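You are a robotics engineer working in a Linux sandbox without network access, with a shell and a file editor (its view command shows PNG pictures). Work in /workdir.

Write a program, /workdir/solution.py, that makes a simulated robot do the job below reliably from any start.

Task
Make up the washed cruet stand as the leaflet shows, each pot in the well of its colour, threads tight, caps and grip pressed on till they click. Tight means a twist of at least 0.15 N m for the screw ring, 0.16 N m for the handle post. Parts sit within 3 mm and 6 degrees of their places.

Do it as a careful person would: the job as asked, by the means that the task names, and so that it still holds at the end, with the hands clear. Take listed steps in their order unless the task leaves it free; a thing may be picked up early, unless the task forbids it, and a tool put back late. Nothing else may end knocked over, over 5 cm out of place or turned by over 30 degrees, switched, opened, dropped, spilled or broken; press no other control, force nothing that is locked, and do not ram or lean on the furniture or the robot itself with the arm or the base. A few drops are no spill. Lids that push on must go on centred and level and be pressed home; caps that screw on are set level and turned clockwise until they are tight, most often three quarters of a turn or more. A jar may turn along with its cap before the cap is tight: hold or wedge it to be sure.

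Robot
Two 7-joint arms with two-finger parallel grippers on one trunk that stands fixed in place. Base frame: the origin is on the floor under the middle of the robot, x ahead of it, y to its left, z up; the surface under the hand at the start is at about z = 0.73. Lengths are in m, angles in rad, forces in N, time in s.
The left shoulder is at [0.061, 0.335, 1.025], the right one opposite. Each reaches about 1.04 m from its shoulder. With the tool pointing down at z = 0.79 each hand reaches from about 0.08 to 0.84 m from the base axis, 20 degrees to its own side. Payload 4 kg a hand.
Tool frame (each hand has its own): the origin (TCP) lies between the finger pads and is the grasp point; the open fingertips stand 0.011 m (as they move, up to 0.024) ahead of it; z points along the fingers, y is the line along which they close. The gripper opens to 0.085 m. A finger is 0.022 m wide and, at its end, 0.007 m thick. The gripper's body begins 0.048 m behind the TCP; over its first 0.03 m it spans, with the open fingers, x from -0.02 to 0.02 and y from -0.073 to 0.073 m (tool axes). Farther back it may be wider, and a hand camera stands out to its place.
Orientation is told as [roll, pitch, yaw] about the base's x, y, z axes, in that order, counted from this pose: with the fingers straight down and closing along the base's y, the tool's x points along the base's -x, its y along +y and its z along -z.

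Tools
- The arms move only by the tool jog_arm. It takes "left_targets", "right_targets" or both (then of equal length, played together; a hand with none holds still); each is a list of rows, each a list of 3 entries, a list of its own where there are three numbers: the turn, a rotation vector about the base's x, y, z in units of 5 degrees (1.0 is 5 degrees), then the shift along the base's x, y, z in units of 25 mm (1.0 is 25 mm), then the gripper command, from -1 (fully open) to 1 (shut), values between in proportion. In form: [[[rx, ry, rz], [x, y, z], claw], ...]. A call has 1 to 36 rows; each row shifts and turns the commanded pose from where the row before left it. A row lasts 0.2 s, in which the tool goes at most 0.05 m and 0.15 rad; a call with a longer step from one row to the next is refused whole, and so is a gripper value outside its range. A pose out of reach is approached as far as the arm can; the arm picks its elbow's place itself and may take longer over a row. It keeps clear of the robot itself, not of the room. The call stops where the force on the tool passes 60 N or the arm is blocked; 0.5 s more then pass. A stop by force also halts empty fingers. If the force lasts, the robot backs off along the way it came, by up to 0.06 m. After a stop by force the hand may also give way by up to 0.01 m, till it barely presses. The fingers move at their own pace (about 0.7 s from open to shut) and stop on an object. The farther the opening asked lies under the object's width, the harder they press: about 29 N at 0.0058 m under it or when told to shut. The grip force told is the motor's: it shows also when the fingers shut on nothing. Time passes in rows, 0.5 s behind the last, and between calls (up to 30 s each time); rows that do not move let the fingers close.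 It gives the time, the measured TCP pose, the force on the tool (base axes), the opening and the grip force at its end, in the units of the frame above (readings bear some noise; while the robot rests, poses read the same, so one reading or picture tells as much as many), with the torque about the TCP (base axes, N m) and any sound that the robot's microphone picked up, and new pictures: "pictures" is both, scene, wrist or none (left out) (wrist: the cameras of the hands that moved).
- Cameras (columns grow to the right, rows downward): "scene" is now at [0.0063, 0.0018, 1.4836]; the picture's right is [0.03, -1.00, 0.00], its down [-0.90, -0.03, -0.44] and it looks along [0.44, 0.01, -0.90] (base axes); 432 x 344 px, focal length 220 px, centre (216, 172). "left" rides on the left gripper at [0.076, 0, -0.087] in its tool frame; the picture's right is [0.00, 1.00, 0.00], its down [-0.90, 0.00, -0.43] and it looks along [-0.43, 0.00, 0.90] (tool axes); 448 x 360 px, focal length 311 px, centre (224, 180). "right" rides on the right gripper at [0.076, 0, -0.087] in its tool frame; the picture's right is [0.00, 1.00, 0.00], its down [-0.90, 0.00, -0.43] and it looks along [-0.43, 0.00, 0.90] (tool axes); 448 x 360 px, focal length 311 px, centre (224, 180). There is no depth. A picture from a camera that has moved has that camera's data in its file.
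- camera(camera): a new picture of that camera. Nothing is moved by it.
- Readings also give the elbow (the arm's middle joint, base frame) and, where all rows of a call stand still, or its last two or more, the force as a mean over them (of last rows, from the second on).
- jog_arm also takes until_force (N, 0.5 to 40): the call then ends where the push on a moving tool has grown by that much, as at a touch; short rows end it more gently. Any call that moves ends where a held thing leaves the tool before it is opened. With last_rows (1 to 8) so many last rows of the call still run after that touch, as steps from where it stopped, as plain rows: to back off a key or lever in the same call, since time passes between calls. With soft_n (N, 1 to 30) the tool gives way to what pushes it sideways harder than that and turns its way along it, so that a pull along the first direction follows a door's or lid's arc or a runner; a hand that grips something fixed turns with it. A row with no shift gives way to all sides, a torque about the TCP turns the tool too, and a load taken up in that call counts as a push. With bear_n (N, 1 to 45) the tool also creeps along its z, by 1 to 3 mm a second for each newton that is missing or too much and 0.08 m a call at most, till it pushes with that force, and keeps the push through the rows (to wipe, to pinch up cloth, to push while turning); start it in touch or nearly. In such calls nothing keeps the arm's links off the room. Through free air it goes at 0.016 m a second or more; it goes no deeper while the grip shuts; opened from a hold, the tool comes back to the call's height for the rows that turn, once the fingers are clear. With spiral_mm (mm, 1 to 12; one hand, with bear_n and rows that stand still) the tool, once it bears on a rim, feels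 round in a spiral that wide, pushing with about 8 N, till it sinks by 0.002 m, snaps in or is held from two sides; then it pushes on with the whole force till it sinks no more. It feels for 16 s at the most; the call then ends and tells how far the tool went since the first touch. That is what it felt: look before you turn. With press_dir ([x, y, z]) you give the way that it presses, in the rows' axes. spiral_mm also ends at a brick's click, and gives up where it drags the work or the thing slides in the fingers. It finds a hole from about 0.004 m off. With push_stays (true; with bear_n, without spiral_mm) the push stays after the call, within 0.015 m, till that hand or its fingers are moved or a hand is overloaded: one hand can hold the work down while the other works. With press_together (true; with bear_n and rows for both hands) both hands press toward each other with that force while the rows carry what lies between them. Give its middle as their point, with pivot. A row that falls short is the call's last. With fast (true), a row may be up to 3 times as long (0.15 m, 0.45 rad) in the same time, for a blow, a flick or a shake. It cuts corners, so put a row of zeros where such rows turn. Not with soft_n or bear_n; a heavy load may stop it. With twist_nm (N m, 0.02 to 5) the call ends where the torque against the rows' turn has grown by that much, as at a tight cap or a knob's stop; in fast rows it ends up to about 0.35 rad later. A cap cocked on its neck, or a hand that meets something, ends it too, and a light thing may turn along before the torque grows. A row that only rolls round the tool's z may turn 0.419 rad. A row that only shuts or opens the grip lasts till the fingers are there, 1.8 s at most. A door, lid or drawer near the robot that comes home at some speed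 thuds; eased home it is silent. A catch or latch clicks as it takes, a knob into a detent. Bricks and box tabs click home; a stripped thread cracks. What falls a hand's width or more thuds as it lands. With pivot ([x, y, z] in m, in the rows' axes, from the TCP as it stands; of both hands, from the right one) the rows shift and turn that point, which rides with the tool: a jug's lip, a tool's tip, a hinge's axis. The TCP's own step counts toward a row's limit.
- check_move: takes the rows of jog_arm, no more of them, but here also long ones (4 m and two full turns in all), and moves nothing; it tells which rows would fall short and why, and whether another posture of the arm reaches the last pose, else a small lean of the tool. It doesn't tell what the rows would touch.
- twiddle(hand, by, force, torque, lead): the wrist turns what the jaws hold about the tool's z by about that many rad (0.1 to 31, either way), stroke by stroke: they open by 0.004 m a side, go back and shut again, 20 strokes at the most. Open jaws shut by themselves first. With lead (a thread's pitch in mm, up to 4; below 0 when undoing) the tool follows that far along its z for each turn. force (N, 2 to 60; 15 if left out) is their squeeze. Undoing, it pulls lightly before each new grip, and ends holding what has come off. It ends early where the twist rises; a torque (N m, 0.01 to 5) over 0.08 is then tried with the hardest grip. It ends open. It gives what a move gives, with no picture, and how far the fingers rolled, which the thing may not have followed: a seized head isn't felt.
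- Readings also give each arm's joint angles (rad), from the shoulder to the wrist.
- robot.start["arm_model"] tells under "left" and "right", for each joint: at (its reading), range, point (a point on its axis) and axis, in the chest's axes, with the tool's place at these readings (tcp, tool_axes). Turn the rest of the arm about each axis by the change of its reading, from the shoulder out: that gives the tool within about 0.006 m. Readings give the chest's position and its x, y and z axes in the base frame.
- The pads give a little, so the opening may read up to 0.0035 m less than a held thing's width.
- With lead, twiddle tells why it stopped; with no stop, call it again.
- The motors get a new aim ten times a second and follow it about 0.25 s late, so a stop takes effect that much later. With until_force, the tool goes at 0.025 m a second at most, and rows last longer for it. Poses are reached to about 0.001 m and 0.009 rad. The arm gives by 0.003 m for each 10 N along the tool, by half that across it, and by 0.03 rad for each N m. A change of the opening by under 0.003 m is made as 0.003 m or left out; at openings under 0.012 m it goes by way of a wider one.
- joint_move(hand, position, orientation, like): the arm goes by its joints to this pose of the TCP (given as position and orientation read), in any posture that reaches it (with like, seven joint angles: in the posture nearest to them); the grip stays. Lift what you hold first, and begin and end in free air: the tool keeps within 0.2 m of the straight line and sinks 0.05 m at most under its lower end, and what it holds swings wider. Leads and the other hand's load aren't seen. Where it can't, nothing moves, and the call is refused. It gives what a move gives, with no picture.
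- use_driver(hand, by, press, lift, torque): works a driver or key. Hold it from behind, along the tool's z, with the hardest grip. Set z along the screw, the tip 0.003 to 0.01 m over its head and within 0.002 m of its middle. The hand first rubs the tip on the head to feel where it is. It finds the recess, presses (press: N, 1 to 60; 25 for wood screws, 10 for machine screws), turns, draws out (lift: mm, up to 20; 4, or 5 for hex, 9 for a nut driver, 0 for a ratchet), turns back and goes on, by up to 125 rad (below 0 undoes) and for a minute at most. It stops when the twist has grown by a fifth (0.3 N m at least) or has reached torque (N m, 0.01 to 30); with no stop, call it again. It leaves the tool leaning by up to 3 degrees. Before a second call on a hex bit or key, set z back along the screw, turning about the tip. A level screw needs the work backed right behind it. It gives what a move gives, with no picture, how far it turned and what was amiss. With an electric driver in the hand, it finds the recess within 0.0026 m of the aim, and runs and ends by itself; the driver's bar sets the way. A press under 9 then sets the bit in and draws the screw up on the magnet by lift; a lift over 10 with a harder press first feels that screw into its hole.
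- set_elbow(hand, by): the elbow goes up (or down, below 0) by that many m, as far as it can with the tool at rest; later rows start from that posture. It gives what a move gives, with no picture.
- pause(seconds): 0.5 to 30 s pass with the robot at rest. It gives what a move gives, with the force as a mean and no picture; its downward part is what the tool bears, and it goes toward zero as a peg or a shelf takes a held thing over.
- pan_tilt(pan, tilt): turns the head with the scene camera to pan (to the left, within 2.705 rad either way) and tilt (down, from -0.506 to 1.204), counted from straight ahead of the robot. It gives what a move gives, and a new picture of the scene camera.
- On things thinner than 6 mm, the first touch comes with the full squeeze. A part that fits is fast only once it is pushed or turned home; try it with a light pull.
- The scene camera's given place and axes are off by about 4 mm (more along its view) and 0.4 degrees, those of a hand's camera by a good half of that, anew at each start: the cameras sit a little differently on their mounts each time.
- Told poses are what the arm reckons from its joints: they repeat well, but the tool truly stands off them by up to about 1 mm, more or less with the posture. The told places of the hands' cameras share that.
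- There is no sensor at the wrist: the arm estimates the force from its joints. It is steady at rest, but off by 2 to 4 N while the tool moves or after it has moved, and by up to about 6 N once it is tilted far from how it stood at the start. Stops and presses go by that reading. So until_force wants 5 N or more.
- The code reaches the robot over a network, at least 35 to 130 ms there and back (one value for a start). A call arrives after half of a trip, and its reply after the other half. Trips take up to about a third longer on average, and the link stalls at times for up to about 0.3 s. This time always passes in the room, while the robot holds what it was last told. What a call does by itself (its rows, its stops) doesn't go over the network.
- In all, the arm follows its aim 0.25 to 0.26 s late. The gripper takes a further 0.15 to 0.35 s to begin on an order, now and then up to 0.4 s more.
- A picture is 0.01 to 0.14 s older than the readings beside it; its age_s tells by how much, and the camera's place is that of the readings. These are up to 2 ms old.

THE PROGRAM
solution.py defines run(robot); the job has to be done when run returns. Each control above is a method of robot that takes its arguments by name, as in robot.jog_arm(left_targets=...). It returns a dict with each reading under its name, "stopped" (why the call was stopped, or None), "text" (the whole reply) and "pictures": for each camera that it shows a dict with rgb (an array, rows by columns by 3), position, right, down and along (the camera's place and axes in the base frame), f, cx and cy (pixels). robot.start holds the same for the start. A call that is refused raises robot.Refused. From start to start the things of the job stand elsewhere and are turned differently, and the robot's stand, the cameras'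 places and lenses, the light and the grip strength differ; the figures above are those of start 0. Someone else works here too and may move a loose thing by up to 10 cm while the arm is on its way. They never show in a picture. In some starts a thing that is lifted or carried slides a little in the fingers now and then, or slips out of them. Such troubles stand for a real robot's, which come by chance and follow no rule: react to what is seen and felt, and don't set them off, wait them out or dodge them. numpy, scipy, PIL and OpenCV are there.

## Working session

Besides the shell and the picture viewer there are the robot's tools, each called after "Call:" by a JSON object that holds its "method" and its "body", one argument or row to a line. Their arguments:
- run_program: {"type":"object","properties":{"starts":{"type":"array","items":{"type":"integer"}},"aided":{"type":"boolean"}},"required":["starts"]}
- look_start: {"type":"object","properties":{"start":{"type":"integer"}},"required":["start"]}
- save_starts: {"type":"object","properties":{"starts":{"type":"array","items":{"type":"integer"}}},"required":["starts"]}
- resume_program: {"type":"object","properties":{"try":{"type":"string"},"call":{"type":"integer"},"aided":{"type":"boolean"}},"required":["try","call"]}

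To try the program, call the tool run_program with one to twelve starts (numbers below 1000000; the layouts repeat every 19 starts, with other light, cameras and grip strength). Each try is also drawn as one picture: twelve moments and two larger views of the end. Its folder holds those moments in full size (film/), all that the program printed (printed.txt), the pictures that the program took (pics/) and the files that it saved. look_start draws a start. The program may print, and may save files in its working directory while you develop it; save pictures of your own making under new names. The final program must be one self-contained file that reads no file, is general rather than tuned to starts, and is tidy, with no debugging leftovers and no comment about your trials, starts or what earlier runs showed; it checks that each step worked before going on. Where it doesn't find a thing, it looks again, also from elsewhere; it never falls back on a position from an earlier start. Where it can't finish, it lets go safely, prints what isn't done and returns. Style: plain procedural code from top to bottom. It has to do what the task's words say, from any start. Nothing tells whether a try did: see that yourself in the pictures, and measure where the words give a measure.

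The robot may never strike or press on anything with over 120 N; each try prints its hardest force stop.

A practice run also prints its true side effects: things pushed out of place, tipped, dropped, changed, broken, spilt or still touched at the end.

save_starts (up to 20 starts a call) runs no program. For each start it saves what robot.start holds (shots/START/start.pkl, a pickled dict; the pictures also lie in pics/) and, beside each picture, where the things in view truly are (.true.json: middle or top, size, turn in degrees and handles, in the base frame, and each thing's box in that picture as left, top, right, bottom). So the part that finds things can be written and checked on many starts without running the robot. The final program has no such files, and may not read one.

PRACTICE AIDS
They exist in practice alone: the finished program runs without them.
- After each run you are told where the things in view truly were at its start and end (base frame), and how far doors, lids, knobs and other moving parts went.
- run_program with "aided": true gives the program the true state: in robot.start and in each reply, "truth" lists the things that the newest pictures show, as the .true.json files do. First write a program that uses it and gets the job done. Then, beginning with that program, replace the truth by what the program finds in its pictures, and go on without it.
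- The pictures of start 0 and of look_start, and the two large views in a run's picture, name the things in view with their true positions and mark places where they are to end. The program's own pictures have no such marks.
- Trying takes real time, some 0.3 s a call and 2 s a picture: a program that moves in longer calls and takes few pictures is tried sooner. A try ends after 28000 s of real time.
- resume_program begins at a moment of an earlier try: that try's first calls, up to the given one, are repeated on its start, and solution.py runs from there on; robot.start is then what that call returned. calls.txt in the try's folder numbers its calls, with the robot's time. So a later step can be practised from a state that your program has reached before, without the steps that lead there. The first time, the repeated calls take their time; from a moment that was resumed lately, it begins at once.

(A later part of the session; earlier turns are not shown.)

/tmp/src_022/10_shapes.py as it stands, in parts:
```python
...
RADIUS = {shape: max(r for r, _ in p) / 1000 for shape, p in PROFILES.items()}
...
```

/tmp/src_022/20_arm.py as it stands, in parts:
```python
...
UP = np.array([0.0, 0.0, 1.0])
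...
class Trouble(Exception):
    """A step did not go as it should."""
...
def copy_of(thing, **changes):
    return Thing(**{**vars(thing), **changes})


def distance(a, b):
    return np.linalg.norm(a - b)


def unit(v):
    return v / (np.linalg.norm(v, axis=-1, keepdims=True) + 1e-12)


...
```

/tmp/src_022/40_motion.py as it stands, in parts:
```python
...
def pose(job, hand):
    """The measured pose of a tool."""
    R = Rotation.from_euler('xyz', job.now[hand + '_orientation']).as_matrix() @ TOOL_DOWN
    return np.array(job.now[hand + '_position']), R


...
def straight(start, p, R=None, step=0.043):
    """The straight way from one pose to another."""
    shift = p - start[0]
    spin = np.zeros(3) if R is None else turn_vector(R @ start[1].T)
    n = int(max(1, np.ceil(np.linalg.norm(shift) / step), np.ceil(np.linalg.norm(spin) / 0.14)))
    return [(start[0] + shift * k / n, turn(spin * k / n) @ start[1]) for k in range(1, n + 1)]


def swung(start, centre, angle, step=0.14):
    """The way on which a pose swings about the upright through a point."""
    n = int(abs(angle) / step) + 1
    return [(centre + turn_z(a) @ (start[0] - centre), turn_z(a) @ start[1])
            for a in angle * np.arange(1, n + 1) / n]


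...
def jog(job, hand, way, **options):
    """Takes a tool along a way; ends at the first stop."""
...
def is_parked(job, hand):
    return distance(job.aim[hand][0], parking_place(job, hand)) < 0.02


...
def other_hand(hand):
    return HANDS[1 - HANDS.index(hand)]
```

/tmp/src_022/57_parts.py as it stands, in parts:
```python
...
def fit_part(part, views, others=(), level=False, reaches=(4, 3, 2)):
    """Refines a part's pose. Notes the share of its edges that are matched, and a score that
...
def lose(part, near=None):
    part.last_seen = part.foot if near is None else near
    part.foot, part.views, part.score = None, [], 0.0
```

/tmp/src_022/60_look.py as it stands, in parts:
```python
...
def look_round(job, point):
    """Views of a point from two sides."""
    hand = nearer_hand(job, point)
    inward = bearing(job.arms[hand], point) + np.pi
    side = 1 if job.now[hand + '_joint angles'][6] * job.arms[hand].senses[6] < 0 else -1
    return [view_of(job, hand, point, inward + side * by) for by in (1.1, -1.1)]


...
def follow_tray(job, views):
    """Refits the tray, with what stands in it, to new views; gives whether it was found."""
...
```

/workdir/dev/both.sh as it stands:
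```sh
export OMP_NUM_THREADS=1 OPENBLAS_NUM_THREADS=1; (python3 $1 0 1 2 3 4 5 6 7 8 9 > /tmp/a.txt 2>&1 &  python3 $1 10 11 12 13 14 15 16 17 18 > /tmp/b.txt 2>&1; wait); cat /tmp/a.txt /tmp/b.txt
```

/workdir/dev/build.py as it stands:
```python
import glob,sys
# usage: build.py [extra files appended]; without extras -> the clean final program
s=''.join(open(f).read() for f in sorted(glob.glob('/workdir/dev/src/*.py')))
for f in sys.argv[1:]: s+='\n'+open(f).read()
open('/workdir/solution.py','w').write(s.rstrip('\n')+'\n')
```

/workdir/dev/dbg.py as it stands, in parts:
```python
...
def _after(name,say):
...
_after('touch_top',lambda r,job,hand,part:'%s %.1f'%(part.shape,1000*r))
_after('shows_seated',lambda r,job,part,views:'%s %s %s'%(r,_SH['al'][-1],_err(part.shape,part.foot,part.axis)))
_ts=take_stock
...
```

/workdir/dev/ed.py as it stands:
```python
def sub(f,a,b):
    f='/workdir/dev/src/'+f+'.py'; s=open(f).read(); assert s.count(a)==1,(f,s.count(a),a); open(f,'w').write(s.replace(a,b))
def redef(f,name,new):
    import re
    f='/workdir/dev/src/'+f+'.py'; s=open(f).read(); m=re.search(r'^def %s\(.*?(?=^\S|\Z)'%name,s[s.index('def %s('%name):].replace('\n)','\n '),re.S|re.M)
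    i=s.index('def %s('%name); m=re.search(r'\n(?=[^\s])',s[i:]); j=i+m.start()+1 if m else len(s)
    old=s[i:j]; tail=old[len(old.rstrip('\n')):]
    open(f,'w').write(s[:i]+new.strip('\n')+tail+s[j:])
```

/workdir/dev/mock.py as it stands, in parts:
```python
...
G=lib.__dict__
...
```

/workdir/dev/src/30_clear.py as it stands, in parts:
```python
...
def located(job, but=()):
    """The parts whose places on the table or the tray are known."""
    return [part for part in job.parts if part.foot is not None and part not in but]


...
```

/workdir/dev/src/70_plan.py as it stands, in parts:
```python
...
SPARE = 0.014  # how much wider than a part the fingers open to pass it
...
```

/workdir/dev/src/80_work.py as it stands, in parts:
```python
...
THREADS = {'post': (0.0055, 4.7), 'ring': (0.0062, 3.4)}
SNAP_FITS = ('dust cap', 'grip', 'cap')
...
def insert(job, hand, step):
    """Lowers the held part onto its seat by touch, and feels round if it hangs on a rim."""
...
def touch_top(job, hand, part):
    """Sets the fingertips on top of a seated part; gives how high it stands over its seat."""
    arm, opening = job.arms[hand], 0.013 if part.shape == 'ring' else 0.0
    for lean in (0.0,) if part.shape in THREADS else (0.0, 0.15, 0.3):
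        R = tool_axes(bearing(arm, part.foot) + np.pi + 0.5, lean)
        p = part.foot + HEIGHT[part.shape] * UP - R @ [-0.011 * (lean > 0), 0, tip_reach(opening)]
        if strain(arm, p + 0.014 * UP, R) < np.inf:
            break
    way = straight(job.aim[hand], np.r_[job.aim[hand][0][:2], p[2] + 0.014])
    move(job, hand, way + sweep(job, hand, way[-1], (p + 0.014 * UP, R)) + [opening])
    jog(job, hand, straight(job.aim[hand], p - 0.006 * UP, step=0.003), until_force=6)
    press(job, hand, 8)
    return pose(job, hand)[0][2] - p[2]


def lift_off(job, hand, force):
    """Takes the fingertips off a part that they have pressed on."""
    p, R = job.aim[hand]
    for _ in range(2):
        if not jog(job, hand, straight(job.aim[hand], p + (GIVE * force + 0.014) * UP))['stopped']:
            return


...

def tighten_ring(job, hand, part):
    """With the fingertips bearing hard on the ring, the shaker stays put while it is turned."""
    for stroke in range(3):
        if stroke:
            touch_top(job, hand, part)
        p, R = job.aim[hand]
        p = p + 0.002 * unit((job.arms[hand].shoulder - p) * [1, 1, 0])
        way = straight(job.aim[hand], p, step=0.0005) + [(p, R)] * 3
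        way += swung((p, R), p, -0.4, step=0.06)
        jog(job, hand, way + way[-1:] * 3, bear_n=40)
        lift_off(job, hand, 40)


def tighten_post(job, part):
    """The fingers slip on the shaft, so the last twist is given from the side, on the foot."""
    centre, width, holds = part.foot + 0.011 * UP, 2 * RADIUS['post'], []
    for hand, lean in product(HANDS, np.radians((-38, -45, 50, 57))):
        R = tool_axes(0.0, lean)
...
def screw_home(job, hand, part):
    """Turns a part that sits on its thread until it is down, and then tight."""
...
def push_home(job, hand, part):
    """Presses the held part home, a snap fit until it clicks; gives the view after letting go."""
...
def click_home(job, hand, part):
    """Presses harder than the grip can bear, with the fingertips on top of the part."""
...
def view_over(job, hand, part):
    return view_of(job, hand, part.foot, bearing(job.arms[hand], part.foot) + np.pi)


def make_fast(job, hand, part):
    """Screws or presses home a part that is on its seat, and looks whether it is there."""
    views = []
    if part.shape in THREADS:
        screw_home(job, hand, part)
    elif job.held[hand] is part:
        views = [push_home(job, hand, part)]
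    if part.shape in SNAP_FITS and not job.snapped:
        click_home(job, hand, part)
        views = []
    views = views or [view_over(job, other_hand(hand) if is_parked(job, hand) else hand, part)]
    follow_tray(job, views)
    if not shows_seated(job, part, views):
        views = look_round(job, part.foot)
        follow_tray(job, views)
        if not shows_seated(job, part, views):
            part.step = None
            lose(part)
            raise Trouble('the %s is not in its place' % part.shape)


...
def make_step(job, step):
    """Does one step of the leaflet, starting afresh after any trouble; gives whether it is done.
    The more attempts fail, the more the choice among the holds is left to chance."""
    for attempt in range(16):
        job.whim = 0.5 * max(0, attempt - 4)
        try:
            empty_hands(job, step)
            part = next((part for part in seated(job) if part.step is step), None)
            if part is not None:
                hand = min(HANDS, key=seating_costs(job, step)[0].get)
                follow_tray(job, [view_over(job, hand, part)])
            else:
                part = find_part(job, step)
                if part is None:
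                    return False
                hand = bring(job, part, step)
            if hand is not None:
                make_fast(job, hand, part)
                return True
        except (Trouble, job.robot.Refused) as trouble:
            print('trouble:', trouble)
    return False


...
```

```bash
cd /workdir
python3 - <<'E'
import sys; sys.path.insert(0,'dev')
from ed import *
sub('80_work',"arm, opening = job.arms[hand], 0.013 if part.shape == 'ring' else 0.0","arm, opening = job.arms[hand], 0.018 if part.shape == 'ring' else 0.0")
redef('80_work','tighten_ring','''
def tighten_ring(job, hand, part):
    """With the fingertips bearing hard on the ring, the shaker stays put while it is turned."""
    for stroke in range(3):
        if stroke and abs(touch_top(job, hand, part)) > 0.003:
            lift_off(job, hand, 8)
            raise Trouble('the fingertips are not on top of the ring')
        (p, R), height = job.aim[hand], pose(job, hand)[0][2]
        p = p + 0.002 * unit((job.arms[hand].shoulder - p) * [1, 1, 0])
        way = straight(job.aim[hand], p, step=0.0005) + [(p, R)] * 3
        way += swung((p, R), p, -0.4, step=0.06)
        jog(job, hand, way + way[-1:] * 3, bear_n=42)
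        if pose(job, hand)[0][2] < height - 0.003:
            jog(job, hand, [pose(job, hand), 2 * RADIUS['ring'] + SPARE])
            raise Trouble('the fingertips slid off the ring')
        lift_off(job, hand, 42)
''')
E
grep -B3 -A3 "held thing left" runs/019*/out.txt runs/02[0-3]*/out.txt | grep -v '^--' | grep -E '#[0-9]+ ' | sed -E 's/ F\[.*w([0-9.]+) q\[[^]]*\]/ w\1/' | cut -c1-220; (time bash dev/both.sh dev/mock.py) 2>&1 | tail -25
```

```text
runs/019_start10/out.txt-   #248 705s touch_top  r n7 p[0.4805 0.0266 0.8564] o[0.0 0.003 -1.93] w28.1 {'bear_n': 8} 
runs/019_start10/out.txt-   #249 710s tighten_ring  r n17 p[0.4822 0.0288 0.8547] o[0.002 0.023 -2.325] w34.0 {'bear_n': 40} 
runs/019_start10/out.txt:   #250 711s lift_off  r n1 p[0.4791 0.0252 0.8658] o[-0.005 -0.004 -2.325] w24.1  ['stopped in row 1 (right hand): the held thing left the tool; the commanded pose is now the measured one']
runs/019_start10/out.txt-   #251 711s lift_off  r n1 p[0.4822 0.0282 0.8687] o[-0.005 -0.002 -2.325] w28.1  
runs/019_start10/out.txt-   #252 713s touch_top  r n5 p[0.4803 0.0264 0.8693] o[-0.002 0.0 -1.927] w28.1  
runs/019_start10/out.txt-   #253 715s touch_top  r n7 p[0.4805 0.0264 0.8564] o[-0.002 -0.001 -1.927] w28.1 {'until_force': 6} ['stopped in row 7 (right hand): the force on the tool changed by as much as was asked']
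runs/019_start10/out.txt-   #254 717s touch_top  r n7 p[0.4809 0.0267 0.8563] o[-0.002 0.0 -1.927] w28.1 {'bear_n': 8} 
runs/019_start10/out.txt-   #255 722s tighten_ring  r n17 p[0.4825 0.0281 0.8516] o[0.002 0.016 -2.325] w43.7 {'bear_n': 40} 
runs/019_start10/out.txt:   #256 722s lift_off  r n1 p[0.4784 0.025 0.8658] o[-0.005 -0.004 -2.325] w28.1  ['stopped in row 1 (right hand): the held thing left the tool; the commanded pose is now the measured one']
runs/019_start10/out.txt-   #257 723s lift_off  r n1 p[0.4828 0.0279 0.8659] o[-0.005 -0.004 -2.325] w28.1  
runs/019_start10/out.txt-   #258 725s touch_top  r n5 p[0.4811 0.0266 0.8694] o[-0.004 -0.002 -1.925] w28.1  
runs/019_start10/out.txt-   #259 727s touch_top  r n7 p[0.4808 0.0266 0.8566] o[-0.004 -0.004 -1.925] w28.1 {'until_force': 6} ['stopped in row 6 (right hand): the force on the tool changed by as much as was asked']
runs/019_start10/out.txt-   #260 729s touch_top  r n7 p[0.481 0.0268 0.8565] o[-0.002 -0.002 -1.925] w28.1 {'bear_n': 8} 
runs/019_start10/out.txt-   #261 733s tighten_ring  r n17 p[0.4841 0.0284 0.8559] o[0.005 0.014 -2.323] w26.3 {'bear_n': 40} 
runs/019_start10/out.txt:   #262 734s lift_off  r n1 p[0.4793 0.0254 0.8656] o[-0.004 0.0 -2.33] w27.8  ['stopped in row 1 (right hand): the held thing left the tool; the commanded pose is now the measured one']
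runs/019_start10/out.txt-   #263 735s lift_off  r n1 p[0.4843 0.0278 0.8697] o[-0.005 -0.002 -2.33] w27.8  
runs/019_start10/out.txt-   #264 737s view_of  r n3 p[0.484 0.0284 0.9484] o[-0.005 0.0 -2.33] w85.1  
runs/019_start10/out.txt-   #265 738s view_of  r n3 p[0.5147 0.0557 0.9482] o[0.0 -0.003 -2.43] w85.1 {'pictures': 'wrist'} 
runs/019_start10/out.txt-   #302 882s touch_top  r n7 p[0.4816 0.0983 0.8566] o[0.0 -0.001 -1.836] w28.1 {'bear_n': 8} 
runs/019_start10/out.txt-   #303 887s tighten_ring  r n17 p[0.4838 0.1005 0.8529] o[0.002 0.026 -2.234] w39.6 {'bear_n': 40} 
runs/019_start10/out.txt:   #304 888s lift_off  r n1 p[0.4804 0.0957 0.863] o[-0.005 0.0 -2.243] w25.5  ['stopped in row 1 (right hand): the held thing left the tool; the commanded pose is now the measured one']
runs/019_start10/out.txt-   #305 889s lift_off  r n1 p[0.4837 0.101 0.8667] o[-0.005 0.0 -2.241] w28.5  
runs/019_start10/out.txt-   #306 891s touch_top  r n5 p[0.4822 0.0978 0.8693] o[-0.003 0.0 -1.843] w28.5  
runs/019_start10/out.txt-   #307 893s touch_top  r n7 p[0.4817 0.0972 0.8565] o[-0.004 -0.002 -1.845] w28.5 {'until_force': 6} ['stopped in row 7 (right hand): the force on the tool changed by as much as was asked']
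runs/019_start10/out.txt-   #308 895s touch_top  r n7 p[0.482 0.0975 0.8564] o[-0.002 0.0 -1.845] w28.5 {'bear_n': 8} 
runs/019_start10/out.txt-   #309 899s tighten_ring  r n17 p[0.4855 0.0997 0.852] o[0.003 0.026 -2.241] w42.2 {'bear_n': 40} 
runs/019_start10/out.txt:   #310 900s lift_off  r n1 p[0.4802 0.0963 0.8631] o[-0.004 -0.003 -2.241] w22.9  ['stopped in row 1 (right hand): the held thing left the tool; the commanded pose is now the measured one']
runs/019_start10/out.txt-   #311 901s lift_off  r n1 p[0.4854 0.0994 0.8654] o[-0.004 -0.003 -2.241] w27.8  
runs/019_start10/out.txt-   #312 902s touch_top  r n5 p[0.4823 0.0981 0.8693] o[-0.002 -0.002 -1.843] w27.8  
runs/019_start10/out.txt-   #313 905s touch_top  r n7 p[0.4822 0.0969 0.8564] o[-0.002 -0.004 -1.843] w27.8 {'until_force': 6} ['stopped in row 7 (right hand): the force on the tool changed by as much as was asked']
runs/019_start10/out.txt-   #314 907s touch_top  r n7 p[0.4824 0.0972 0.8563] o[0.0 -0.002 -1.841] w27.8 {'bear_n': 8} 
runs/019_start10/out.txt-   #315 911s tighten_ring  r n17 p[0.4859 0.0994 0.8563] o[0.01 0.021 -2.24] w21.5 {'bear_n': 40} 
runs/019_start10/out.txt:   #316 912s lift_off  r n1 p[0.4808 0.0962 0.8631] o[0.0 -0.002 -2.239] w28.1  ['stopped in row 1 (right hand): the held thing left the tool; the commanded pose is now the measured one']
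runs/019_start10/out.txt-   #317 912s lift_off  r n1 p[0.4853 0.0987 0.8698] o[0.0 -0.003 -2.239] w28.1  
runs/019_start10/out.txt-   #318 915s view_of  r n3 p[0.4859 0.0993 0.9479] o[0.0 -0.003 -2.241] w85.1  
runs/019_start10/out.txt-   #319 916s view_of  r n3 p[0.5128 0.1302 0.9482] o[0.0 -0.004 -2.34] w85.1 {'pictures': 'wrist'} 
runs/019_start2/out.txt-   #79 279s pick_up  l n14 p[0.4701 0.3971 0.8024] o[0.002 0.0 2.445] w62.4 {'until_force': 8} 
runs/019_start2/out.txt-   #80 281s pick_up  l n1 p[0.4699 0.3971 0.8033] o[0.002 0.0 2.445] w47.9  
runs/019_start2/out.txt:   #81 282s line_up  l n19 p[0.4701 0.3933 0.9903] o[-0.005 0.005 2.445] w4.5 {'pictures': 'wrist'} ['stopped in row 6 (left hand): the held thing left the tool; the commanded pose is now the meas
runs/019_start2/out.txt-   #82 284s empty_hands  l n3 p[0.4702 0.3932 0.9904] o[-0.003 0.005 2.445] w0.0  
runs/019_start2/out.txt-   #83 286s view_of  l n2 p[0.4702 0.3932 0.9903] o[-0.003 0.005 2.445] w84.8  
runs/019_start2/out.txt-   #84 287s view_of  l n4 p[0.4955 0.3566 0.9478] o[-0.002 0.003 2.186] w84.8 {'pictures': 'wrist'} 
runs/019_start2/out.txt-   #164 487s pick_up  l n9 p[0.5692 0.357 0.7841] o[0.0 -0.002 -1.22] w66.1 {'until_force': 8} 
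runs/019_start2/out.txt-   #165 489s pick_up  l n1 p[0.57 0.3567 0.7845] o[0.0 -0.002 -1.22] w52.1  
runs/019_start2/out.txt:   #166 491s line_up  l n19 p[0.5697 0.3573 0.9484] o[0.0 0.0 -1.218] w7.3 {'pictures': 'wrist'} ['stopped in row 5 (left hand): the held thing left the tool; the commanded pose is now the measure
runs/019_start2/out.txt-   #167 492s empty_hands  l n3 p[0.5697 0.3574 0.9484] o[-0.002 0.0 -1.218] w0.0  
runs/019_start2/out.txt-   #168 494s view_of  l n2 p[0.5697 0.3574 0.9484] o[-0.002 0.0 -1.218] w84.8  
runs/019_start2/out.txt-   #169 496s view_of  l n8 p[0.5884 0.3986 0.9483] o[0.0 0.0 -2.002] w84.8 {'pictures': 'wrist'} 
runs/019_start2/out.txt-   #287 839s touch_top  r n7 p[0.4418 -0.0287 0.8565] o[0.003 0.002 -1.963] w28.0 {'bear_n': 8} 
runs/019_start2/out.txt-   #288 843s tighten_ring  r n17 p[0.4426 -0.0269 0.8561] o[0.005 0.014 -2.353] w26.0 {'bear_n': 40} 
runs/019_start2/out.txt:   #289 844s lift_off  r n1 p[0.44 -0.0301 0.8712] o[-0.005 0.0 -2.362] w28.0  ['stopped in row 1 (right hand): the held thing left the tool; the commanded pose is now the measured one']
runs/019_start2/out.txt-   #290 845s lift_off  r n1 p[0.443 -0.0267 0.8702] o[-0.004 0.0 -2.362] w28.0  
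runs/019_start2/out.txt-   #291 846s touch_top  r n5 p[0.4415 -0.0299 0.8695] o[-0.002 0.002 -1.963] w28.0  
runs/019_start2/out.txt-   #292 848s touch_top  r n7 p[0.4418 -0.0286 0.8564] o[-0.002 0.0 -1.965] w28.3 {'until_force': 6} ['stopped in row 7 (right hand): the force on the tool changed by as much as was asked']
runs/019_start2/out.txt-   #293 850s touch_top  r n7 p[0.442 -0.0287 0.8563] o[-0.002 0.004 -1.963] w28.3 {'bear_n': 8} 
runs/019_start2/out.txt-   #294 855s tighten_ring  r n17 p[0.4446 -0.0278 0.8552] o[0.006 0.017 -2.36] w28.8 {'bear_n': 40} 
runs/019_start2/out.txt:   #295 856s lift_off  r n1 p[0.4402 -0.0309 0.8689] o[-0.005 0.003 -2.36] w27.7  ['stopped in row 1 (right hand): the held thing left the tool; the commanded pose is now the measured one']
runs/019_start2/out.txt-   #296 857s lift_off  r n1 p[0.4448 -0.0285 0.8691] o[-0.005 0.002 -2.361] w27.7  
runs/019_start2/out.txt-   #297 858s touch_top  r n5 p[0.4418 -0.0289 0.8697] o[-0.004 0.003 -1.96] w27.7  
runs/019_start2/out.txt-   #298 861s touch_top  r n7 p[0.4416 -0.0287 0.8564] o[-0.003 0.004 -1.962] w27.7 {'until_force': 6} ['stopped in row 7 (right hand): the force on the tool changed by as much as was asked']
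runs/019_start2/out.txt-   #299 863s touch_top  r n7 p[0.4418 -0.0287 0.8563] o[-0.002 0.003 -1.96] w27.7 {'bear_n': 8} 
runs/019_start2/out.txt-   #300 867s tighten_ring  r n17 p[0.4441 -0.0276 0.8544] o[0.002 0.014 -2.36] w33.3 {'bear_n': 40} 
runs/019_start2/out.txt:   #301 868s lift_off  r n1 p[0.4401 -0.03 0.8698] o[-0.004 0.0 -2.36] w22.7  ['stopped in row 1 (right hand): the held thing left the tool; the commanded pose is now the measured one']
runs/019_start2/out.txt-   #302 869s lift_off  r n1 p[0.4442 -0.0281 0.8686] o[-0.004 0.0 -2.36] w28.0  
runs/019_start2/out.txt-   #303 872s view_of  r n3 p[0.4438 -0.0278 0.9483] o[-0.005 0.002 -2.36] w85.1  
runs/019_start2/out.txt-   #304 873s view_of  r n3 p[0.4767 -0.0014 0.9481] o[0.002 0.0 -2.461] w85.1 {'pictures': 'wrist'} 
runs/019_start2/out.txt-   #335 1004s touch_top  r n7 p[0.4482 0.0416 0.8563] o[0.0 0.0 -1.868] w28.0 {'bear_n': 8} 
runs/019_start2/out.txt-   #336 1008s tighten_ring  r n17 p[0.4506 0.0439 0.8558] o[0.007 0.016 -2.26] w27.2 {'bear_n': 40} 
runs/019_start2/out.txt:   #337 1009s lift_off  r n1 p[0.4465 0.04 0.8676] o[-0.005 0.002 -2.267] w27.2  ['stopped in row 1 (right hand): the held thing left the tool; the commanded pose is now the measured one']
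runs/019_start2/out.txt-   #338 1010s lift_off  r n1 p[0.4506 0.0438 0.8688] o[-0.005 0.0 -2.267] w28.0  
runs/019_start2/out.txt-   #339 1011s touch_top  r n5 p[0.4478 0.0406 0.87] o[-0.004 0.004 -1.871] w28.0  
runs/019_start2/out.txt-   #340 1013s touch_top  r n7 p[0.4484 0.0411 0.8564] o[-0.004 0.002 -1.873] w28.0 {'until_force': 6} ['stopped in row 7 (right hand): the force on the tool changed by as much as was asked']
runs/019_start2/out.txt-   #341 1015s touch_top  r n7 p[0.4486 0.0412 0.8563] o[-0.002 0.004 -1.873] w28.0 {'bear_n': 8} 
runs/019_start2/out.txt-   #342 1020s tighten_ring  r n17 p[0.4522 0.0428 0.8538] o[0.004 0.025 -2.269] w33.6 {'bear_n': 40} 
runs/019_start2/out.txt:   #343 1021s lift_off  r n1 p[0.4468 0.0402 0.8662] o[-0.002 0.0 -2.269] w28.0  ['stopped in row 1 (right hand): the held thing left the tool; the commanded pose is now the measured one']
runs/019_start2/out.txt-   #344 1022s lift_off  r n1 p[0.4522 0.0428 0.8675] o[-0.002 -0.002 -2.269] w28.0  
runs/019_start2/out.txt-   #345 1024s touch_top  r n5 p[0.4481 0.0403 0.8694] o[0.0 0.0 -1.869] w28.0  
runs/019_start2/out.txt-   #346 1026s touch_top  r n7 p[0.4479 0.041 0.8563] o[0.0 0.0 -1.871] w28.0 {'until_force': 6} ['stopped in row 7 (right hand): the force on the tool changed by as much as was asked']
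runs/019_start2/out.txt-   #347 1028s touch_top  r n7 p[0.4482 0.0412 0.8563] o[0.0 0.002 -1.871] w28.0 {'bear_n': 8} 
runs/019_start2/out.txt-   #348 1032s tighten_ring  r n17 p[0.452 0.0437 0.8544] o[0.01 0.025 -2.27] w33.3 {'bear_n': 40} 
runs/019_start2/out.txt:   #349 1033s lift_off  r n1 p[0.4463 0.0402 0.8661] o[-0.001 -0.002 -2.272] w37.5  ['stopped in row 1 (right hand): the held thing left the tool; the commanded pose is now the measured one']
runs/019_start2/out.txt-   #350 1034s lift_off  r n1 p[0.4514 0.0431 0.868] o[-0.001 -0.002 -2.272] w28.0  
runs/019_start2/out.txt-   #351 1036s view_of  r n3 p[0.4517 0.0437 0.9483] o[0.0 0.002 -2.269] w85.1  
runs/019_start2/out.txt-   #352 1037s view_of  r n3 p[0.4802 0.0726 0.9479] o[-0.007 -0.002 -2.37] w85.1 {'pictures': 'wrist'} 
runs/019_start8/out.txt-   #252 720s touch_top  l n7 p[0.381 0.029 0.8561] o[0.002 0.005 2.881] w28.1 {'bear_n': 8} 
runs/019_start8/out.txt-   #253 725s tighten_ring  l n17 p[0.3821 0.0268 0.8535] o[-0.004 0.023 2.483] w34.9 {'bear_n': 40} 
runs/019_start8/out.txt:   #254 726s lift_off  l n1 p[0.3801 0.0302 0.8689] o[0.0 0.006 2.482] w24.8  ['stopped in row 1 (left hand): the held thing left the tool; the commanded pose is now the measured one']
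runs/019_start8/out.txt-   #255 726s lift_off  l n1 p[0.3824 0.0268 0.8678] o[0.0 0.002 2.484] w28.4  
runs/019_start8/out.txt-   #256 728s touch_top  l n5 p[0.3814 0.0295 0.8699] o[0.002 0.0 2.88] w28.4  
runs/019_start8/out.txt-   #257 730s touch_top  l n7 p[0.3814 0.0293 0.8563] o[0.002 0.0 2.88] w28.4 {'until_force': 6} ['stopped in row 6 (left hand): the force on the tool changed by as much as was asked']
runs/019_start8/out.txt-   #258 732s touch_top  l n7 p[0.3815 0.029 0.8562] o[0.0 0.0 2.88] w28.4 {'bear_n': 8} 
runs/019_start8/out.txt-   #259 736s tighten_ring  l n17 p[0.3827 0.0262 0.8563] o[0.0 0.017 2.484] w22.0 {'bear_n': 40} 
runs/019_start8/out.txt:   #260 737s lift_off  l n1 p[0.3791 0.0309 0.8719] o[0.0 0.007 2.484] w23.0  ['stopped in row 1 (left hand): the held thing left the tool; the commanded pose is now the measured one']
runs/019_start8/out.txt-   #261 738s lift_off  l n1 p[0.383 0.0263 0.8698] o[0.002 0.007 2.485] w28.1  
runs/019_start8/out.txt-   #262 740s touch_top  l n5 p[0.3812 0.0288 0.8693] o[0.004 0.007 2.885] w28.1  
runs/019_start8/out.txt-   #263 742s touch_top  l n7 p[0.3811 0.0293 0.8565] o[0.003 0.007 2.883] w28.4 {'until_force': 6} ['stopped in row 7 (left hand): the force on the tool changed by as much as was asked']
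runs/019_start8/out.txt-   #300 888s touch_top  r n7 p[0.3828 0.0992 0.8568] o[0.0 0.0 -1.71] w28.1 {'bear_n': 8} 
runs/019_start8/out.txt-   #301 893s tighten_ring  r n17 p[0.3848 0.1012 0.8562] o[0.007 0.021 -2.105] w27.7 {'bear_n': 40} 
runs/019_start8/out.txt:   #302 894s lift_off  r n1 p[0.381 0.0974 0.8683] o[0.002 0.002 -2.111] w24.8  ['stopped in row 1 (right hand): the held thing left the tool; the commanded pose is now the measured one']
runs/019_start8/out.txt-   #303 895s lift_off  r n1 p[0.3848 0.1009 0.8698] o[0.0 0.002 -2.111] w27.7  
runs/019_start8/out.txt-   #304 896s touch_top  r n5 p[0.3818 0.0988 0.8694] o[0.003 0.002 -1.712] w27.7  
runs/019_start8/out.txt-   #305 898s touch_top  r n7 p[0.3824 0.0991 0.8568] o[0.002 0.001 -1.714] w27.7 {'until_force': 6} ['stopped in row 6 (right hand): the force on the tool changed by as much as was asked']
runs/019_start8/out.txt-   #306 900s touch_top  r n7 p[0.3826 0.0994 0.8567] o[0.002 0.002 -1.712] w28.1 {'bear_n': 8} 
runs/019_start8/out.txt-   #307 905s tighten_ring  r n17 p[0.3853 0.1018 0.855] o[0.013 0.024 -2.108] w32.8 {'bear_n': 40} 
runs/019_start8/out.txt:   #308 906s lift_off  r n1 p[0.3815 0.0969 0.8663] o[0.005 0.002 -2.108] w25.9  ['stopped in row 1 (right hand): the held thing left the tool; the commanded pose is now the measured one']
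runs/019_start8/out.txt-   #309 907s lift_off  r n1 p[0.3849 0.1019 0.8683] o[0.005 0.002 -2.108] w29.2  
< truncated lines 107-523 >
...start74/out.txt-   #338 952s touch_top  r n7 p[0.4303 0.08 0.8563] o[0.002 0.004 -1.792] w26.9 {'bear_n': 8} 
runs/022_start74/out.txt-   #339 958s tighten_ring  r n17 p[0.434 0.0823 0.8541] o[0.009 0.021 -2.198] w34.4 {'bear_n': 40} 
runs/022_start74/out.txt:   #340 959s lift_off  r n1 p[0.4284 0.0779 0.8634] o[0.002 0.001 -2.196] w24.8  ['stopped in row 1 (right hand): the held thing left the tool; the commanded pose is now the measured one']
runs/022_start74/out.txt-   #341 960s lift_off  r n1 p[0.434 0.0826 0.8679] o[0.002 0.001 -2.196] w28.0  
runs/022_start74/out.txt-   #342 962s view_of  r n3 p[0.4343 0.0819 0.9482] o[0.002 0.001 -2.196] w85.1  
runs/022_start74/out.txt-   #343 963s view_of  r n3 p[0.4592 0.1138 0.9479] o[0.002 0.002 -2.295] w85.1 {'pictures': 'wrist'} 
runs/022_start74/out.txt-   #374 1091s touch_top  r n7 p[0.4309 0.1506 0.8561] o[0.0 -0.002 -1.724] w28.0 {'bear_n': 8} 
runs/022_start74/out.txt-   #375 1096s tighten_ring  r n17 p[0.4339 0.1527 0.8544] o[0.005 0.025 -2.119] w33.6 {'bear_n': 40} 
runs/022_start74/out.txt:   #376 1097s lift_off  r n1 p[0.4295 0.1483 0.8622] o[-0.004 0.002 -2.119] w22.4  ['stopped in row 1 (right hand): the held thing left the tool; the commanded pose is now the measured one']
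runs/022_start74/out.txt-   #377 1098s lift_off  r n1 p[0.4335 0.1523 0.8677] o[-0.004 -0.002 -2.119] w28.5  
runs/022_start74/out.txt-   #378 1100s touch_top  r n5 p[0.4308 0.1508 0.8697] o[-0.002 0.001 -1.717] w28.5  
runs/022_start74/out.txt-   #379 1102s touch_top  r n7 p[0.431 0.151 0.856] o[-0.002 0.001 -1.717] w28.5 {'until_force': 6} ['stopped in row 7 (right hand): the force on the tool changed by as much as was asked']
runs/022_start74/out.txt-   #380 1104s touch_top  r n7 p[0.4312 0.1512 0.8559] o[-0.002 0.003 -1.717] w28.5 {'bear_n': 8} 
runs/022_start74/out.txt-   #381 1108s tighten_ring  r n17 p[0.4339 0.1535 0.8555] o[0.012 0.023 -2.117] w27.2 {'bear_n': 40} 
runs/022_start74/out.txt:   #382 1109s lift_off  r n1 p[0.4301 0.1492 0.8631] o[-0.002 0.002 -2.117] w28.5  ['stopped in row 1 (right hand): the held thing left the tool; the commanded pose is now the measured one']
runs/022_start74/out.txt-   #383 1110s lift_off  r n1 p[0.4339 0.1531 0.8697] o[-0.002 0.002 -2.117] w28.5  
runs/022_start74/out.txt-   #384 1111s touch_top  r n5 p[0.4314 0.1512 0.8693] o[-0.002 0.003 -1.721] w28.5  
runs/022_start74/out.txt-   #385 1114s touch_top  r n7 p[0.4311 0.1504 0.8564] o[-0.002 0.002 -1.723] w28.5 {'until_force': 6} ['stopped in row 7 (right hand): the force on the tool changed by as much as was asked']
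runs/022_start74/out.txt-   #386 1115s touch_top  r n7 p[0.4313 0.1506 0.8564] o[-0.002 0.004 -1.723] w28.5 {'bear_n': 8} 
runs/022_start74/out.txt-   #387 1120s tighten_ring  r n17 p[0.4354 0.1529 0.8542] o[0.009 0.023 -2.119] w30.4 {'bear_n': 40} 
runs/022_start74/out.txt:   #388 1121s lift_off  r n1 p[0.4292 0.1489 0.8619] o[0.004 0.005 -2.119] w24.8  ['stopped in row 1 (right hand): the held thing left the tool; the commanded pose is now the measured one']
runs/022_start74/out.txt-   #389 1122s lift_off  r n1 p[0.4352 0.1525 0.8675] o[0.002 0.002 -2.119] w27.5  
runs/022_start74/out.txt-   #390 1124s view_of  r n3 p[0.4353 0.1526 0.9487] o[0.004 0.007 -2.119] w85.1  
runs/022_start74/out.txt-   #391 1125s view_of  r n3 p[0.4588 0.1869 0.9486] o[0.003 0.005 -2.222] w85.1 {'pictures': 'wrist'} 
runs/023_start66/out.txt-   #241 769s touch_top  r n7 p[0.247 0.1999 0.8566] o[0.002 0.002 -1.407] w13.2 {'bear_n': 8} 
runs/023_start66/out.txt-   #242 773s tighten_ring  r n17 p[0.2486 0.2015 0.8564] o[0.005 0.012 -1.806] w10.4 {'bear_n': 34} 
runs/023_start66/out.txt:   #243 774s lift_off  r n1 p[0.2466 0.1977 0.8685] o[-0.004 0.002 -1.806] w13.2  ['stopped in row 1 (right hand): the held thing left the tool; the commanded pose is now the measured one']
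runs/023_start66/out.txt-   #244 775s lift_off  r n1 p[0.2482 0.2008 0.8705] o[-0.004 0.0 -1.806] w13.2  
runs/023_start66/out.txt-   #245 776s _yaws  r n1 p[0.2483 0.201 0.8707] o[-0.004 0.0 -1.806] w13.2 {'pictures': 'wrist'} 
runs/023_start66/out.txt-   #246 777s touch_top  r n5 p[0.2474 0.2 0.8703] o[-0.001 0.003 -1.407] w13.2  
runs/023_start8/out.txt-   #204 583s touch_top  r n7 p[0.3813 0.0989 0.8574] o[0.0 0.002 -1.709] w13.3 {'bear_n': 8} 
runs/023_start8/out.txt-   #205 588s tighten_ring  r n17 p[0.383 0.0995 0.857] o[0.01 0.016 -2.105] w11.2 {'bear_n': 34} 
runs/023_start8/out.txt:   #206 588s lift_off  r n1 p[0.3795 0.0962 0.8699] o[-0.002 0.002 -2.105] w11.9  ['stopped in row 1 (right hand): the held thing left the tool; the commanded pose is now the measured one']
runs/023_start8/out.txt-   #207 589s lift_off  r n1 p[0.3827 0.0997 0.871] o[-0.002 0.0 -2.105] w13.3  
runs/023_start8/out.txt-   #208 590s _yaws  r n1 p[0.3829 0.0997 0.8712] o[-0.002 0.0 -2.105] w13.3 {'pictures': 'wrist'} 
runs/023_start8/out.txt-   #209 592s touch_top  r n5 p[0.3815 0.0983 0.8702] o[0.0 0.0 -1.703] w13.3  
runs/023_start8/out.txt-   #211 596s touch_top  r n7 p[0.3819 0.0988 0.8573] o[0.002 0.004 -1.705] w13.3 {'bear_n': 8} 
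runs/023_start8/out.txt-   #212 600s tighten_ring  r n17 p[0.3839 0.1001 0.8569] o[0.009 0.019 -2.103] w11.5 {'bear_n': 40} 
runs/023_start8/out.txt:   #213 600s lift_off  r n1 p[0.3807 0.0968 0.8686] o[-0.002 0.005 -2.103] w10.4  ['stopped in row 1 (right hand): the held thing left the tool; the commanded pose is now the measured one']
runs/023_start8/out.txt-   #214 601s lift_off  r n1 p[0.3834 0.0997 0.8708] o[-0.002 0.005 -2.103] w13.3  
runs/023_start8/out.txt-   #215 602s _yaws  r n1 p[0.3834 0.0997 0.8708] o[-0.002 0.005 -2.103] w13.3 {'pictures': 'wrist'} 
runs/023_start8/out.txt-   #216 604s touch_top  r n5 p[0.3815 0.0987 0.8697] o[0.002 0.005 -1.703] w13.3  
0: 730 calls 105 pics 4 jm 2703s cpu 33s | trouble: the fingertips are not on top of the ring; not done: the black ring for the blue spot; not done: the black ring for the white spot; not done: the red dust cap for the green spot; not done: the red dust cap for the brown spot; not done: the brown grip for the stud spot; not done: the red lid for the red spot; not done: the yellow cap for the yellow spot; r shaker 88->14 tool 18 cost 3.5; Q[ 2.  -0.1 -0.5  0.1]; r sifter 41->0 tool 21 cost 1.2  {}
1: 743 calls 109 pics 2 jm 2717s cpu 30s | trouble: the fingertips are not on top of the ring; not done: the black ring for the blue spot; not done: the black ring for the white spot; not done: the red dust cap for the green spot; not done: the red dust cap for the brown spot; not done: the brown grip for the stud spot; not done: the red lid for the red spot; not done: the yellow cap for the yellow spot; l cruet 0->0 tool 0 cost 0.0; l chilli pot 0->0 tool 0 cost 0.0; l liner 0->0 tool 0 cost 0.1; l pourer 0->0 tool 0 cost 0.1  {}
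2: 700 calls 93 pics 2 jm 2631s cpu 30s | trouble: the fingertips are not on top of the ring; not done: the black ring for the blue spot; not done: the black ring for the white spot; not done: the red dust cap for the green spot; not done: the red dust cap for the brown spot; not done: the brown grip for the stud spot; not done: the red lid for the red spot; not done: the yellow cap for the yellow spot  {'load 0.001 move<travel cruet': 1}
3: 737 calls 103 pics 8 jm 2705s cpu 35s | trouble: the fingertips are not on top of the ring; not done: the black ring for the blue spot; not done: the black ring for the white spot; not done: the red dust cap for the green spot; not done: the red dust cap for the brown spot; not done: the brown grip for the stud spot; not done: the red lid for the red spot; not done: the yellow cap for the yellow spot; l cruet 91->0 tool 41 cost 2.3; Q[ 0.9  0.5  1.8 -2.5]; r toothpick pot 89->0 tool 39 cost 2.5; Q[ 2.1 -0.  -0.5  0. ]  {}
4: 741 calls 108 pics 7 jm 2695s cpu 37s | trouble: the fingertips are not on top of the ring; not done: the black ring for the blue spot; not done: the black ring for the white spot; not done: the red dust cap for the green spot; not done: the red dust cap for the brown spot; not done: the brown grip for the stud spot; not done: the red lid for the red spot; not done: the yellow cap for the yellow spot; r shaker 88->14 tool 18 cost 3.2; Q[ 2.1 -1.4 -0.9  0.4]; r toothpick pot 89->0 tool 39 cost 2.6; Q[ 2.1 -1.5 -0.8  0.6]  {}
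5: 710 calls 99 pics 2 jm 2643s cpu 33s | trouble: the fingertips are not on top of the ring; not done: the black ring for the blue spot; not done: the black ring for the white spot; not done: the red dust cap for the green spot; not done: the red dust cap for the brown spot; not done: the brown grip for the stud spot; not done: the red lid for the red spot; not done: the yellow cap for the yellow spot; r sifter 31->0 tool 11 cost 1.0  {}
6: 743 calls 110 pics 5 jm 2720s cpu 34s | trouble: the fingertips are not on top of the ring; not done: the black ring for the blue spot; not done: the black ring for the white spot; not done: the red dust cap for the green spot; not done: the red dust cap for the brown spot; not done: the brown grip for the stud spot; not done: the red lid for the red spot; not done: the yellow cap for the yellow spot; l cruet 91->90 tool 1 cost 11.2; l cruet 90->0 tool 30 cost 2.3; Q[ 1.7  0.  -0.4 -0. ]; r sifter 40->0 tool 20 cost 1.2  {}
7: 699 calls 93 pics 2 jm 2623s cpu 30s | trouble: the fingertips are not on top of the ring; not done: the black ring for the blue spot; not done: the black ring for the white spot; not done: the red dust cap for the green spot; not done: the red dust cap for the brown spot; not done: the brown grip for the stud spot; not done: the red lid for the red spot; not done: the yellow cap for the yellow spot; pourer direct cost 2.8  {}
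8: 694 calls 93 pics 2 jm 2588s cpu 27s | trouble: the fingertips are not on top of the ring; not done: the black ring for the blue spot; not done: the black ring for the white spot; not done: the red dust cap for the green spot; not done: the red dust cap for the brown spot; not done: the brown grip for the stud spot; not done: the red lid for the red spot; not done: the yellow cap for the yellow spot  {}
9: 726 calls 104 pics 4 jm 2673s cpu 33s | trouble: the fingertips are not on top of the ring; not done: the black ring for the blue spot; not done: the black ring for the white spot; not done: the red dust cap for the green spot; not done: the red dust cap for the brown spot; not done: the brown grip for the stud spot; not done: the red lid for the red spot; not done: the yellow cap for the yellow spot; l chilli pot 14->0 tool 4 cost 0.2; l liner 21->0 tool 31 cost 0.8  {}
10: 698 calls 93 pics 2 jm 2613s cpu 28s | trouble: the fingertips are not on top of the ring; not done: the black ring for the blue spot; not done: the black ring for the white spot; not done: the red dust cap for the green spot; not done: the red dust cap for the brown spot; not done: the brown grip for the stud spot; not done: the red lid for the red spot; not done: the yellow cap for the yellow spot  {}
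11: 762 calls 111 pics 8 jm 2791s cpu 34s | trouble: the fingertips are not on top of the ring; not done: the black ring for the blue spot; not done: the black ring for the white spot; not done: the red dust cap for the green spot; not done: the red dust cap for the brown spot; not done: the brown grip for the stud spot; not done: the red lid for the red spot; not done: the yellow cap for the yellow spot; l cruet 90->0 tool 30 cost 2.4; Q[ 1.7  0.1 -0.4 -0.1]; r toothpick pot 0->0 tool 10 cost 0.3; l pourer 0->0 tool 0 cost 0.4  {}
12: 711 calls 99 pics 2 jm 2640s cpu 30s | trouble: the fingertips are not on top of the ring; not done: the black ring for the blue spot; not done: the black ring for the white spot; not done: the red dust cap for the green spot; not done: the red dust cap for the brown spot; not done: the brown grip for the stud spot; not done: the red lid for the red spot; not done: the yellow cap for the yellow spot; l liner 20->0 tool 10 cost 0.3; sifter direct cost 2.9  {}
13: 717 calls 98 pics 3 jm 2660s cpu 35s | trouble: the fingertips are not on top of the ring; not done: the black ring for the blue spot; not done: the black ring for the white spot; not done: the red dust cap for the green spot; not done: the red dust cap for the brown spot; not done: the brown grip for the stud spot; not done: the red lid for the red spot; not done: the yellow cap for the yellow spot; l cruet 90->0 tool 40 cost 2.3; Q[ 2.  -0.  -0.4  0. ]; sifter direct cost 3.7  {}
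14: 761 calls 111 pics 8 jm 2773s cpu 35s | trouble: the fingertips are not on top of the ring; not done: the black ring for the blue spot; not done: the black ring for the white spot; not done: the red dust cap for the green spot; not done: the red dust cap for the brown spot; not done: the brown grip for the stud spot; not done: the red lid for the red spot; not done: the yellow cap for the yellow spot; l cruet 0->0 tool 0 cost 0.0; l cruet 91->0 tool 34 cost 3.7; Q[ 2.  -1.1 -0.8  0.4]; l pourer 0->0 tool 0 cost 0.1  {}
15: 701 calls 93 pics 2 jm 2630s cpu 36s | trouble: the fingertips are not on top of the ring; not done: the black ring for the blue spot; not done: the black ring for the white spot; not done: the red dust cap for the green spot; not done: the red dust cap for the brown spot; not done: the brown grip for the stud spot; not done: the red lid for the red spot; not done: the yellow cap for the yellow spot; pourer direct cost 3.3  {}
16: 726 calls 105 pics 2 jm 2662s cpu 35s | trouble: the fingertips are not on top of the ring; not done: the black ring for the blue spot; not done: the black ring for the white spot; not done: the red dust cap for the green spot; not done: the red dust cap for the brown spot; not done: the brown grip for the stud spot; not done: the red lid for the red spot; not done: the yellow cap for the yellow spot; r post 0->0 tool 0 cost 0.0; r toothpick pot 0->0 tool 10 cost 0.2; r sifter 0->0 tool 0 cost 0.0  {}
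17: 743 calls 110 pics 5 jm 2718s cpu 36s | trouble: the fingertips are not on top of the ring; not done: the black ring for the blue spot; not done: the black ring for the white spot; not done: the red dust cap for the green spot; not done: the red dust cap for the brown spot; not done: the brown grip for the stud spot; not done: the red lid for the red spot; not done: the yellow cap for the yellow spot; r shaker 89->90 tool 0 cost 11.2; r shaker 90->0 tool 30 cost 2.3; Q[ 1.7 -0.2 -0.5  0.1]; l liner 22->0 tool 2 cost 0.3  {}
18: 698 calls 93 pics 2 jm 2605s cpu 29s | trouble: the fingertips are not on top of the ring; not done: the black ring for the blue spot; not done: the black ring for the white spot; not done: the red dust cap for the green spot; not done: the red dust cap for the brown spot; not done: the brown grip for the stud spot; not done: the red lid for the red spot; not done: the yellow cap for the yellow spot  {}

real	5m27.462s
user	9m37.117s
sys	0m0.376s
```

```bash
cd /workdir; grep -H "held thing left" runs/019*/out.txt runs/02[0-3]*/out.txt | grep -v lift_off | sed -E 's/ o\[.*w([0-9.]+) q\[[^]]*\]/ w\1/; s/runs.//; s/.out.txt: *//' | cut -c1-130; grep -n "touch_top\|shows_seated\|def " dev/mock.py | head -30; cat dev/both.sh dev/many.sh
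```

```text
019_start2#81 282s line_up  l n19 p[0.4701 0.3933 0.9903] w4.5 {'pictures': 'wrist'} ['stopped in row 6 (left hand): the held thin
019_start2!! trouble: the left hand was stopped: stopped in row 6 (left hand): the held thing left the tool; the commanded pose is
019_start2#166 491s line_up  l n19 p[0.5697 0.3573 0.9484] w7.3 {'pictures': 'wrist'} ['stopped in row 5 (left hand): the held thi
019_start2!! trouble: the left hand was stopped: stopped in row 5 (left hand): the held thing left the tool; the commanded pose is
022_start60#335 943s wind  r n2 p[0.4297 -0.0225 0.849] w0.0  ['stopped in row 2 (right hand): the held thing left the tool; the c
022_start60!! trouble: the right hand was stopped: stopped in row 2 (right hand): the held thing left the tool; the commanded pose
022_start74#183 549s line_up  r n36 p[0.356 -0.4014 0.9263] w8.8  ['stopped in row 4 (right hand): the held thing left the tool; t
022_start74!! trouble: the right hand was stopped: stopped in row 4 (right hand): the held thing left the tool; the commanded pose
8:    def __init__(s,lay):
11:    def reply(s,h):
16:    def jog_arm(s,**k):
36:    def joint_move(s,hand,position,orientation,like=None):
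41:def startparts(lay):
46:def shuffle(job,seed,ev):
65:    def fl(job):
72:    def pu2(job,part,hold):
77:    def pd2(job,hand,polar,step):
80:    def ms2(job,step): rb.step=step; return ms(job,step)
82:    def tp2(job,part):
85:    G.update(first_look=fl,make_view=lambda *a:Thing(),remount=lambda *a:0,check_on=lambda *a:0,take_stock=lambda *a:[],follow_tray=lambda *a:True,fit_in_hand=lambda *a:True,shows_seated=lambda *a:True,pick_up=pu2,put_down=pd2,make_step=ms2,tighten_post=tp2,print=lambda *a:ev.append(' '.join(map(str,a))))
export OMP_NUM_THREADS=1 OPENBLAS_NUM_THREADS=1; (python3 $1 0 1 2 3 4 5 6 7 8 9 > /tmp/a.txt 2>&1 &  python3 $1 10 11 12 13 14 15 16 17 18 > /tmp/b.txt 2>&1; wait); cat /tmp/a.txt /tmp/b.txt
export OMP_NUM_THREADS=1 OPENBLAS_NUM_THREADS=1; m=$(( ($2+$3)/2 )); (python3 $1 $(seq $2 $m) > /tmp/a.txt 2>&1 &  python3 $1 $(seq $((m+1)) $3) > /tmp/b.txt 2>&1; wait); cat /tmp/a.txt /tmp/b.txt
```

```bash
cd /workdir; python3 - <<'E'
import sys; sys.path.insert(0,'dev')
from ed import *
redef('80_work','shows_seated','''
def shows_seated(job, part, views, rise):
    foot = part.foot + rise * UP
    trial = fit_part(copy_of(part, foot=foot), views, located(job, [part]), level=True)
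    return trial.share > 0.2 and distance(trial.foot, foot) < 0.003


def check_seated(job, part, view, rises=(0.0,)):
    """Makes sure, if need be from more sides, that a part is on its seat or a rise above it."""
    for last in (False, True):
        views = look_round(job, part.foot) if last else [view]
        follow_tray(job, views)
        if any(shows_seated(job, part, views, rise) for rise in rises):
            return
    part.step = None
    lose(part)
    raise Trouble('the %s is not in its place' % part.shape)
''')
redef('80_work','make_fast','''
def make_fast(job, hand, part):
    """Screws or presses home a part that is on its seat, and looks whether it is there."""
    view = None
    if part.shape in THREADS:
        screw_home(job, hand, part)
    elif job.held[hand] is part:
        view = push_home(job, hand, part)
    if part.shape in SNAP_FITS and not job.snapped:
        click_home(job, hand, part)
        view = None
    hand = other_hand(hand) if is_parked(job, hand) else hand
    check_seated(job, part, view or view_over(job, hand, part))
''')
sub('80_work',"follow_tray(job, [view_over(job, hand, part)])","check_seated(job, part, view_over(job, hand, part), (0.0, 0.003, 0.006))")
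s=open('dev/dbg.py').read().replace("_after('shows_seated',lambda r,job,part,views:","_after('shows_seated',lambda r,job,part,views,rise:"); open('dev/dbg.py','w').write(s)
s=open('dev/mock.py').read().replace("G.update(first_look=fl,","tt=G['touch_top']; G.update(touch_top=lambda *a:0*tt(*a),first_look=fl,"); open('dev/mock.py','w').write(s)
E
sed -n 60,100p dev/mock.py | cut -c1-260; grep -n "class Thing" -A8 dev/src/*.py
```

```text
if __name__=='__main__':
  SP={l:startparts(l%19) for l in map(int,sys.argv[1:])}
  pu,pd=pick_up,put_down; ms=make_step; G['GIVE']=0.
  for lay in SP:
    rb=Robot(lay%19); ev=[]; t0=time.time(); rb.cur=rb.step=None
    def fl(job):
        tj=truejob(lay%19); job.tray,job.board,job.leaflet=tj.tray,tj.board,tj.leaflet
        for p,(a,b,f,ax) in zip(job.parts,SP[lay]): p.foot,p.axis=f,ax
        if lay>=19: shuffle(job,lay,ev)
        for h in HANDS: park(job,h)
        survey_views(job,0)
        rb.job=job
    def pu2(job,part,hold):
        rb.grip=hold.width; rb.cur=part
        if hold.polar is not None: ev.append('%s %s %d->%d tool %d cost %.1f'%(hold.hand[0],part.shape,np.degrees(tilt_of(part)),np.degrees(hold.polar),np.degrees(np.arccos(min(1,-hold.R[2,2]))),hold.cost))
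        elif hold.cost>2.5: ev.append('%s direct cost %.1f'%(part.shape,hold.cost))
        pu(job,part,hold)
    def pd2(job,hand,polar,step):
        pd(job,hand,polar,step); q=np.array(rb.now[hand+'_joint angles'])
        if rb.P[hand][1][2,2]>-.85: ev.append('Q%s'%q[3:].round(1))
    def ms2(job,step): rb.step=step; return ms(job,step)
    tp=tighten_post
    def tp2(job,part):
        n=rb.n; tp(job,part)
        if rb.n==n: ev.append('NO FOOT GRIP')
    tt=G['touch_top']; G.update(touch_top=lambda *a:0*tt(*a),first_look=fl,make_view=lambda *a:Thing(),remount=lambda *a:0,check_on=lambda *a:0,take_stock=lambda *a:[],follow_tray=lambda *a:True,fit_in_hand=lambda *a:True,shows_seated=lambda *a:True,pick_up=pu
    run(rb)
    from collections import Counter
    ev=[e for e in ev if 'not done' in e or 'trouble' in e]+ev[-1:]+ev[:-1]
    sys.stdout.write('%d: %d calls %d pics %d jm %ds cpu %ds | %s  %s\n'%(lay,rb.n,rb.pics,rb.jm,rb.t,time.time()-t0,'; '.join(list(dict.fromkeys(ev))[:12]).replace('the cruet stand is made up','OK'),dict(Counter(rb.warn).most_common(6))))
dev/src/20_arm.py:19:class Thing:
dev/src/20_arm.py-20-    """A plain record."""
dev/src/20_arm.py-21-
dev/src/20_arm.py-22-    def __init__(self, **fields):
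dev/src/20_arm.py-23-        vars(self).update(fields)
dev/src/20_arm.py-24-
dev/src/20_arm.py-25-
dev/src/20_arm.py-26-def copy_of(thing, **changes):
dev/src/20_arm.py-27-    return Thing(**{**vars(thing), **changes})
```

```bash
cd /workdir; python3 dev/build.py dev/dbg.py && python3 -c "import ast;ast.parse(open('solution.py').read())" && (bash dev/both.sh dev/mock.py > /tmp/mock1.txt 2>&1 &) ; sleep 1
```

```text
(no output)
```

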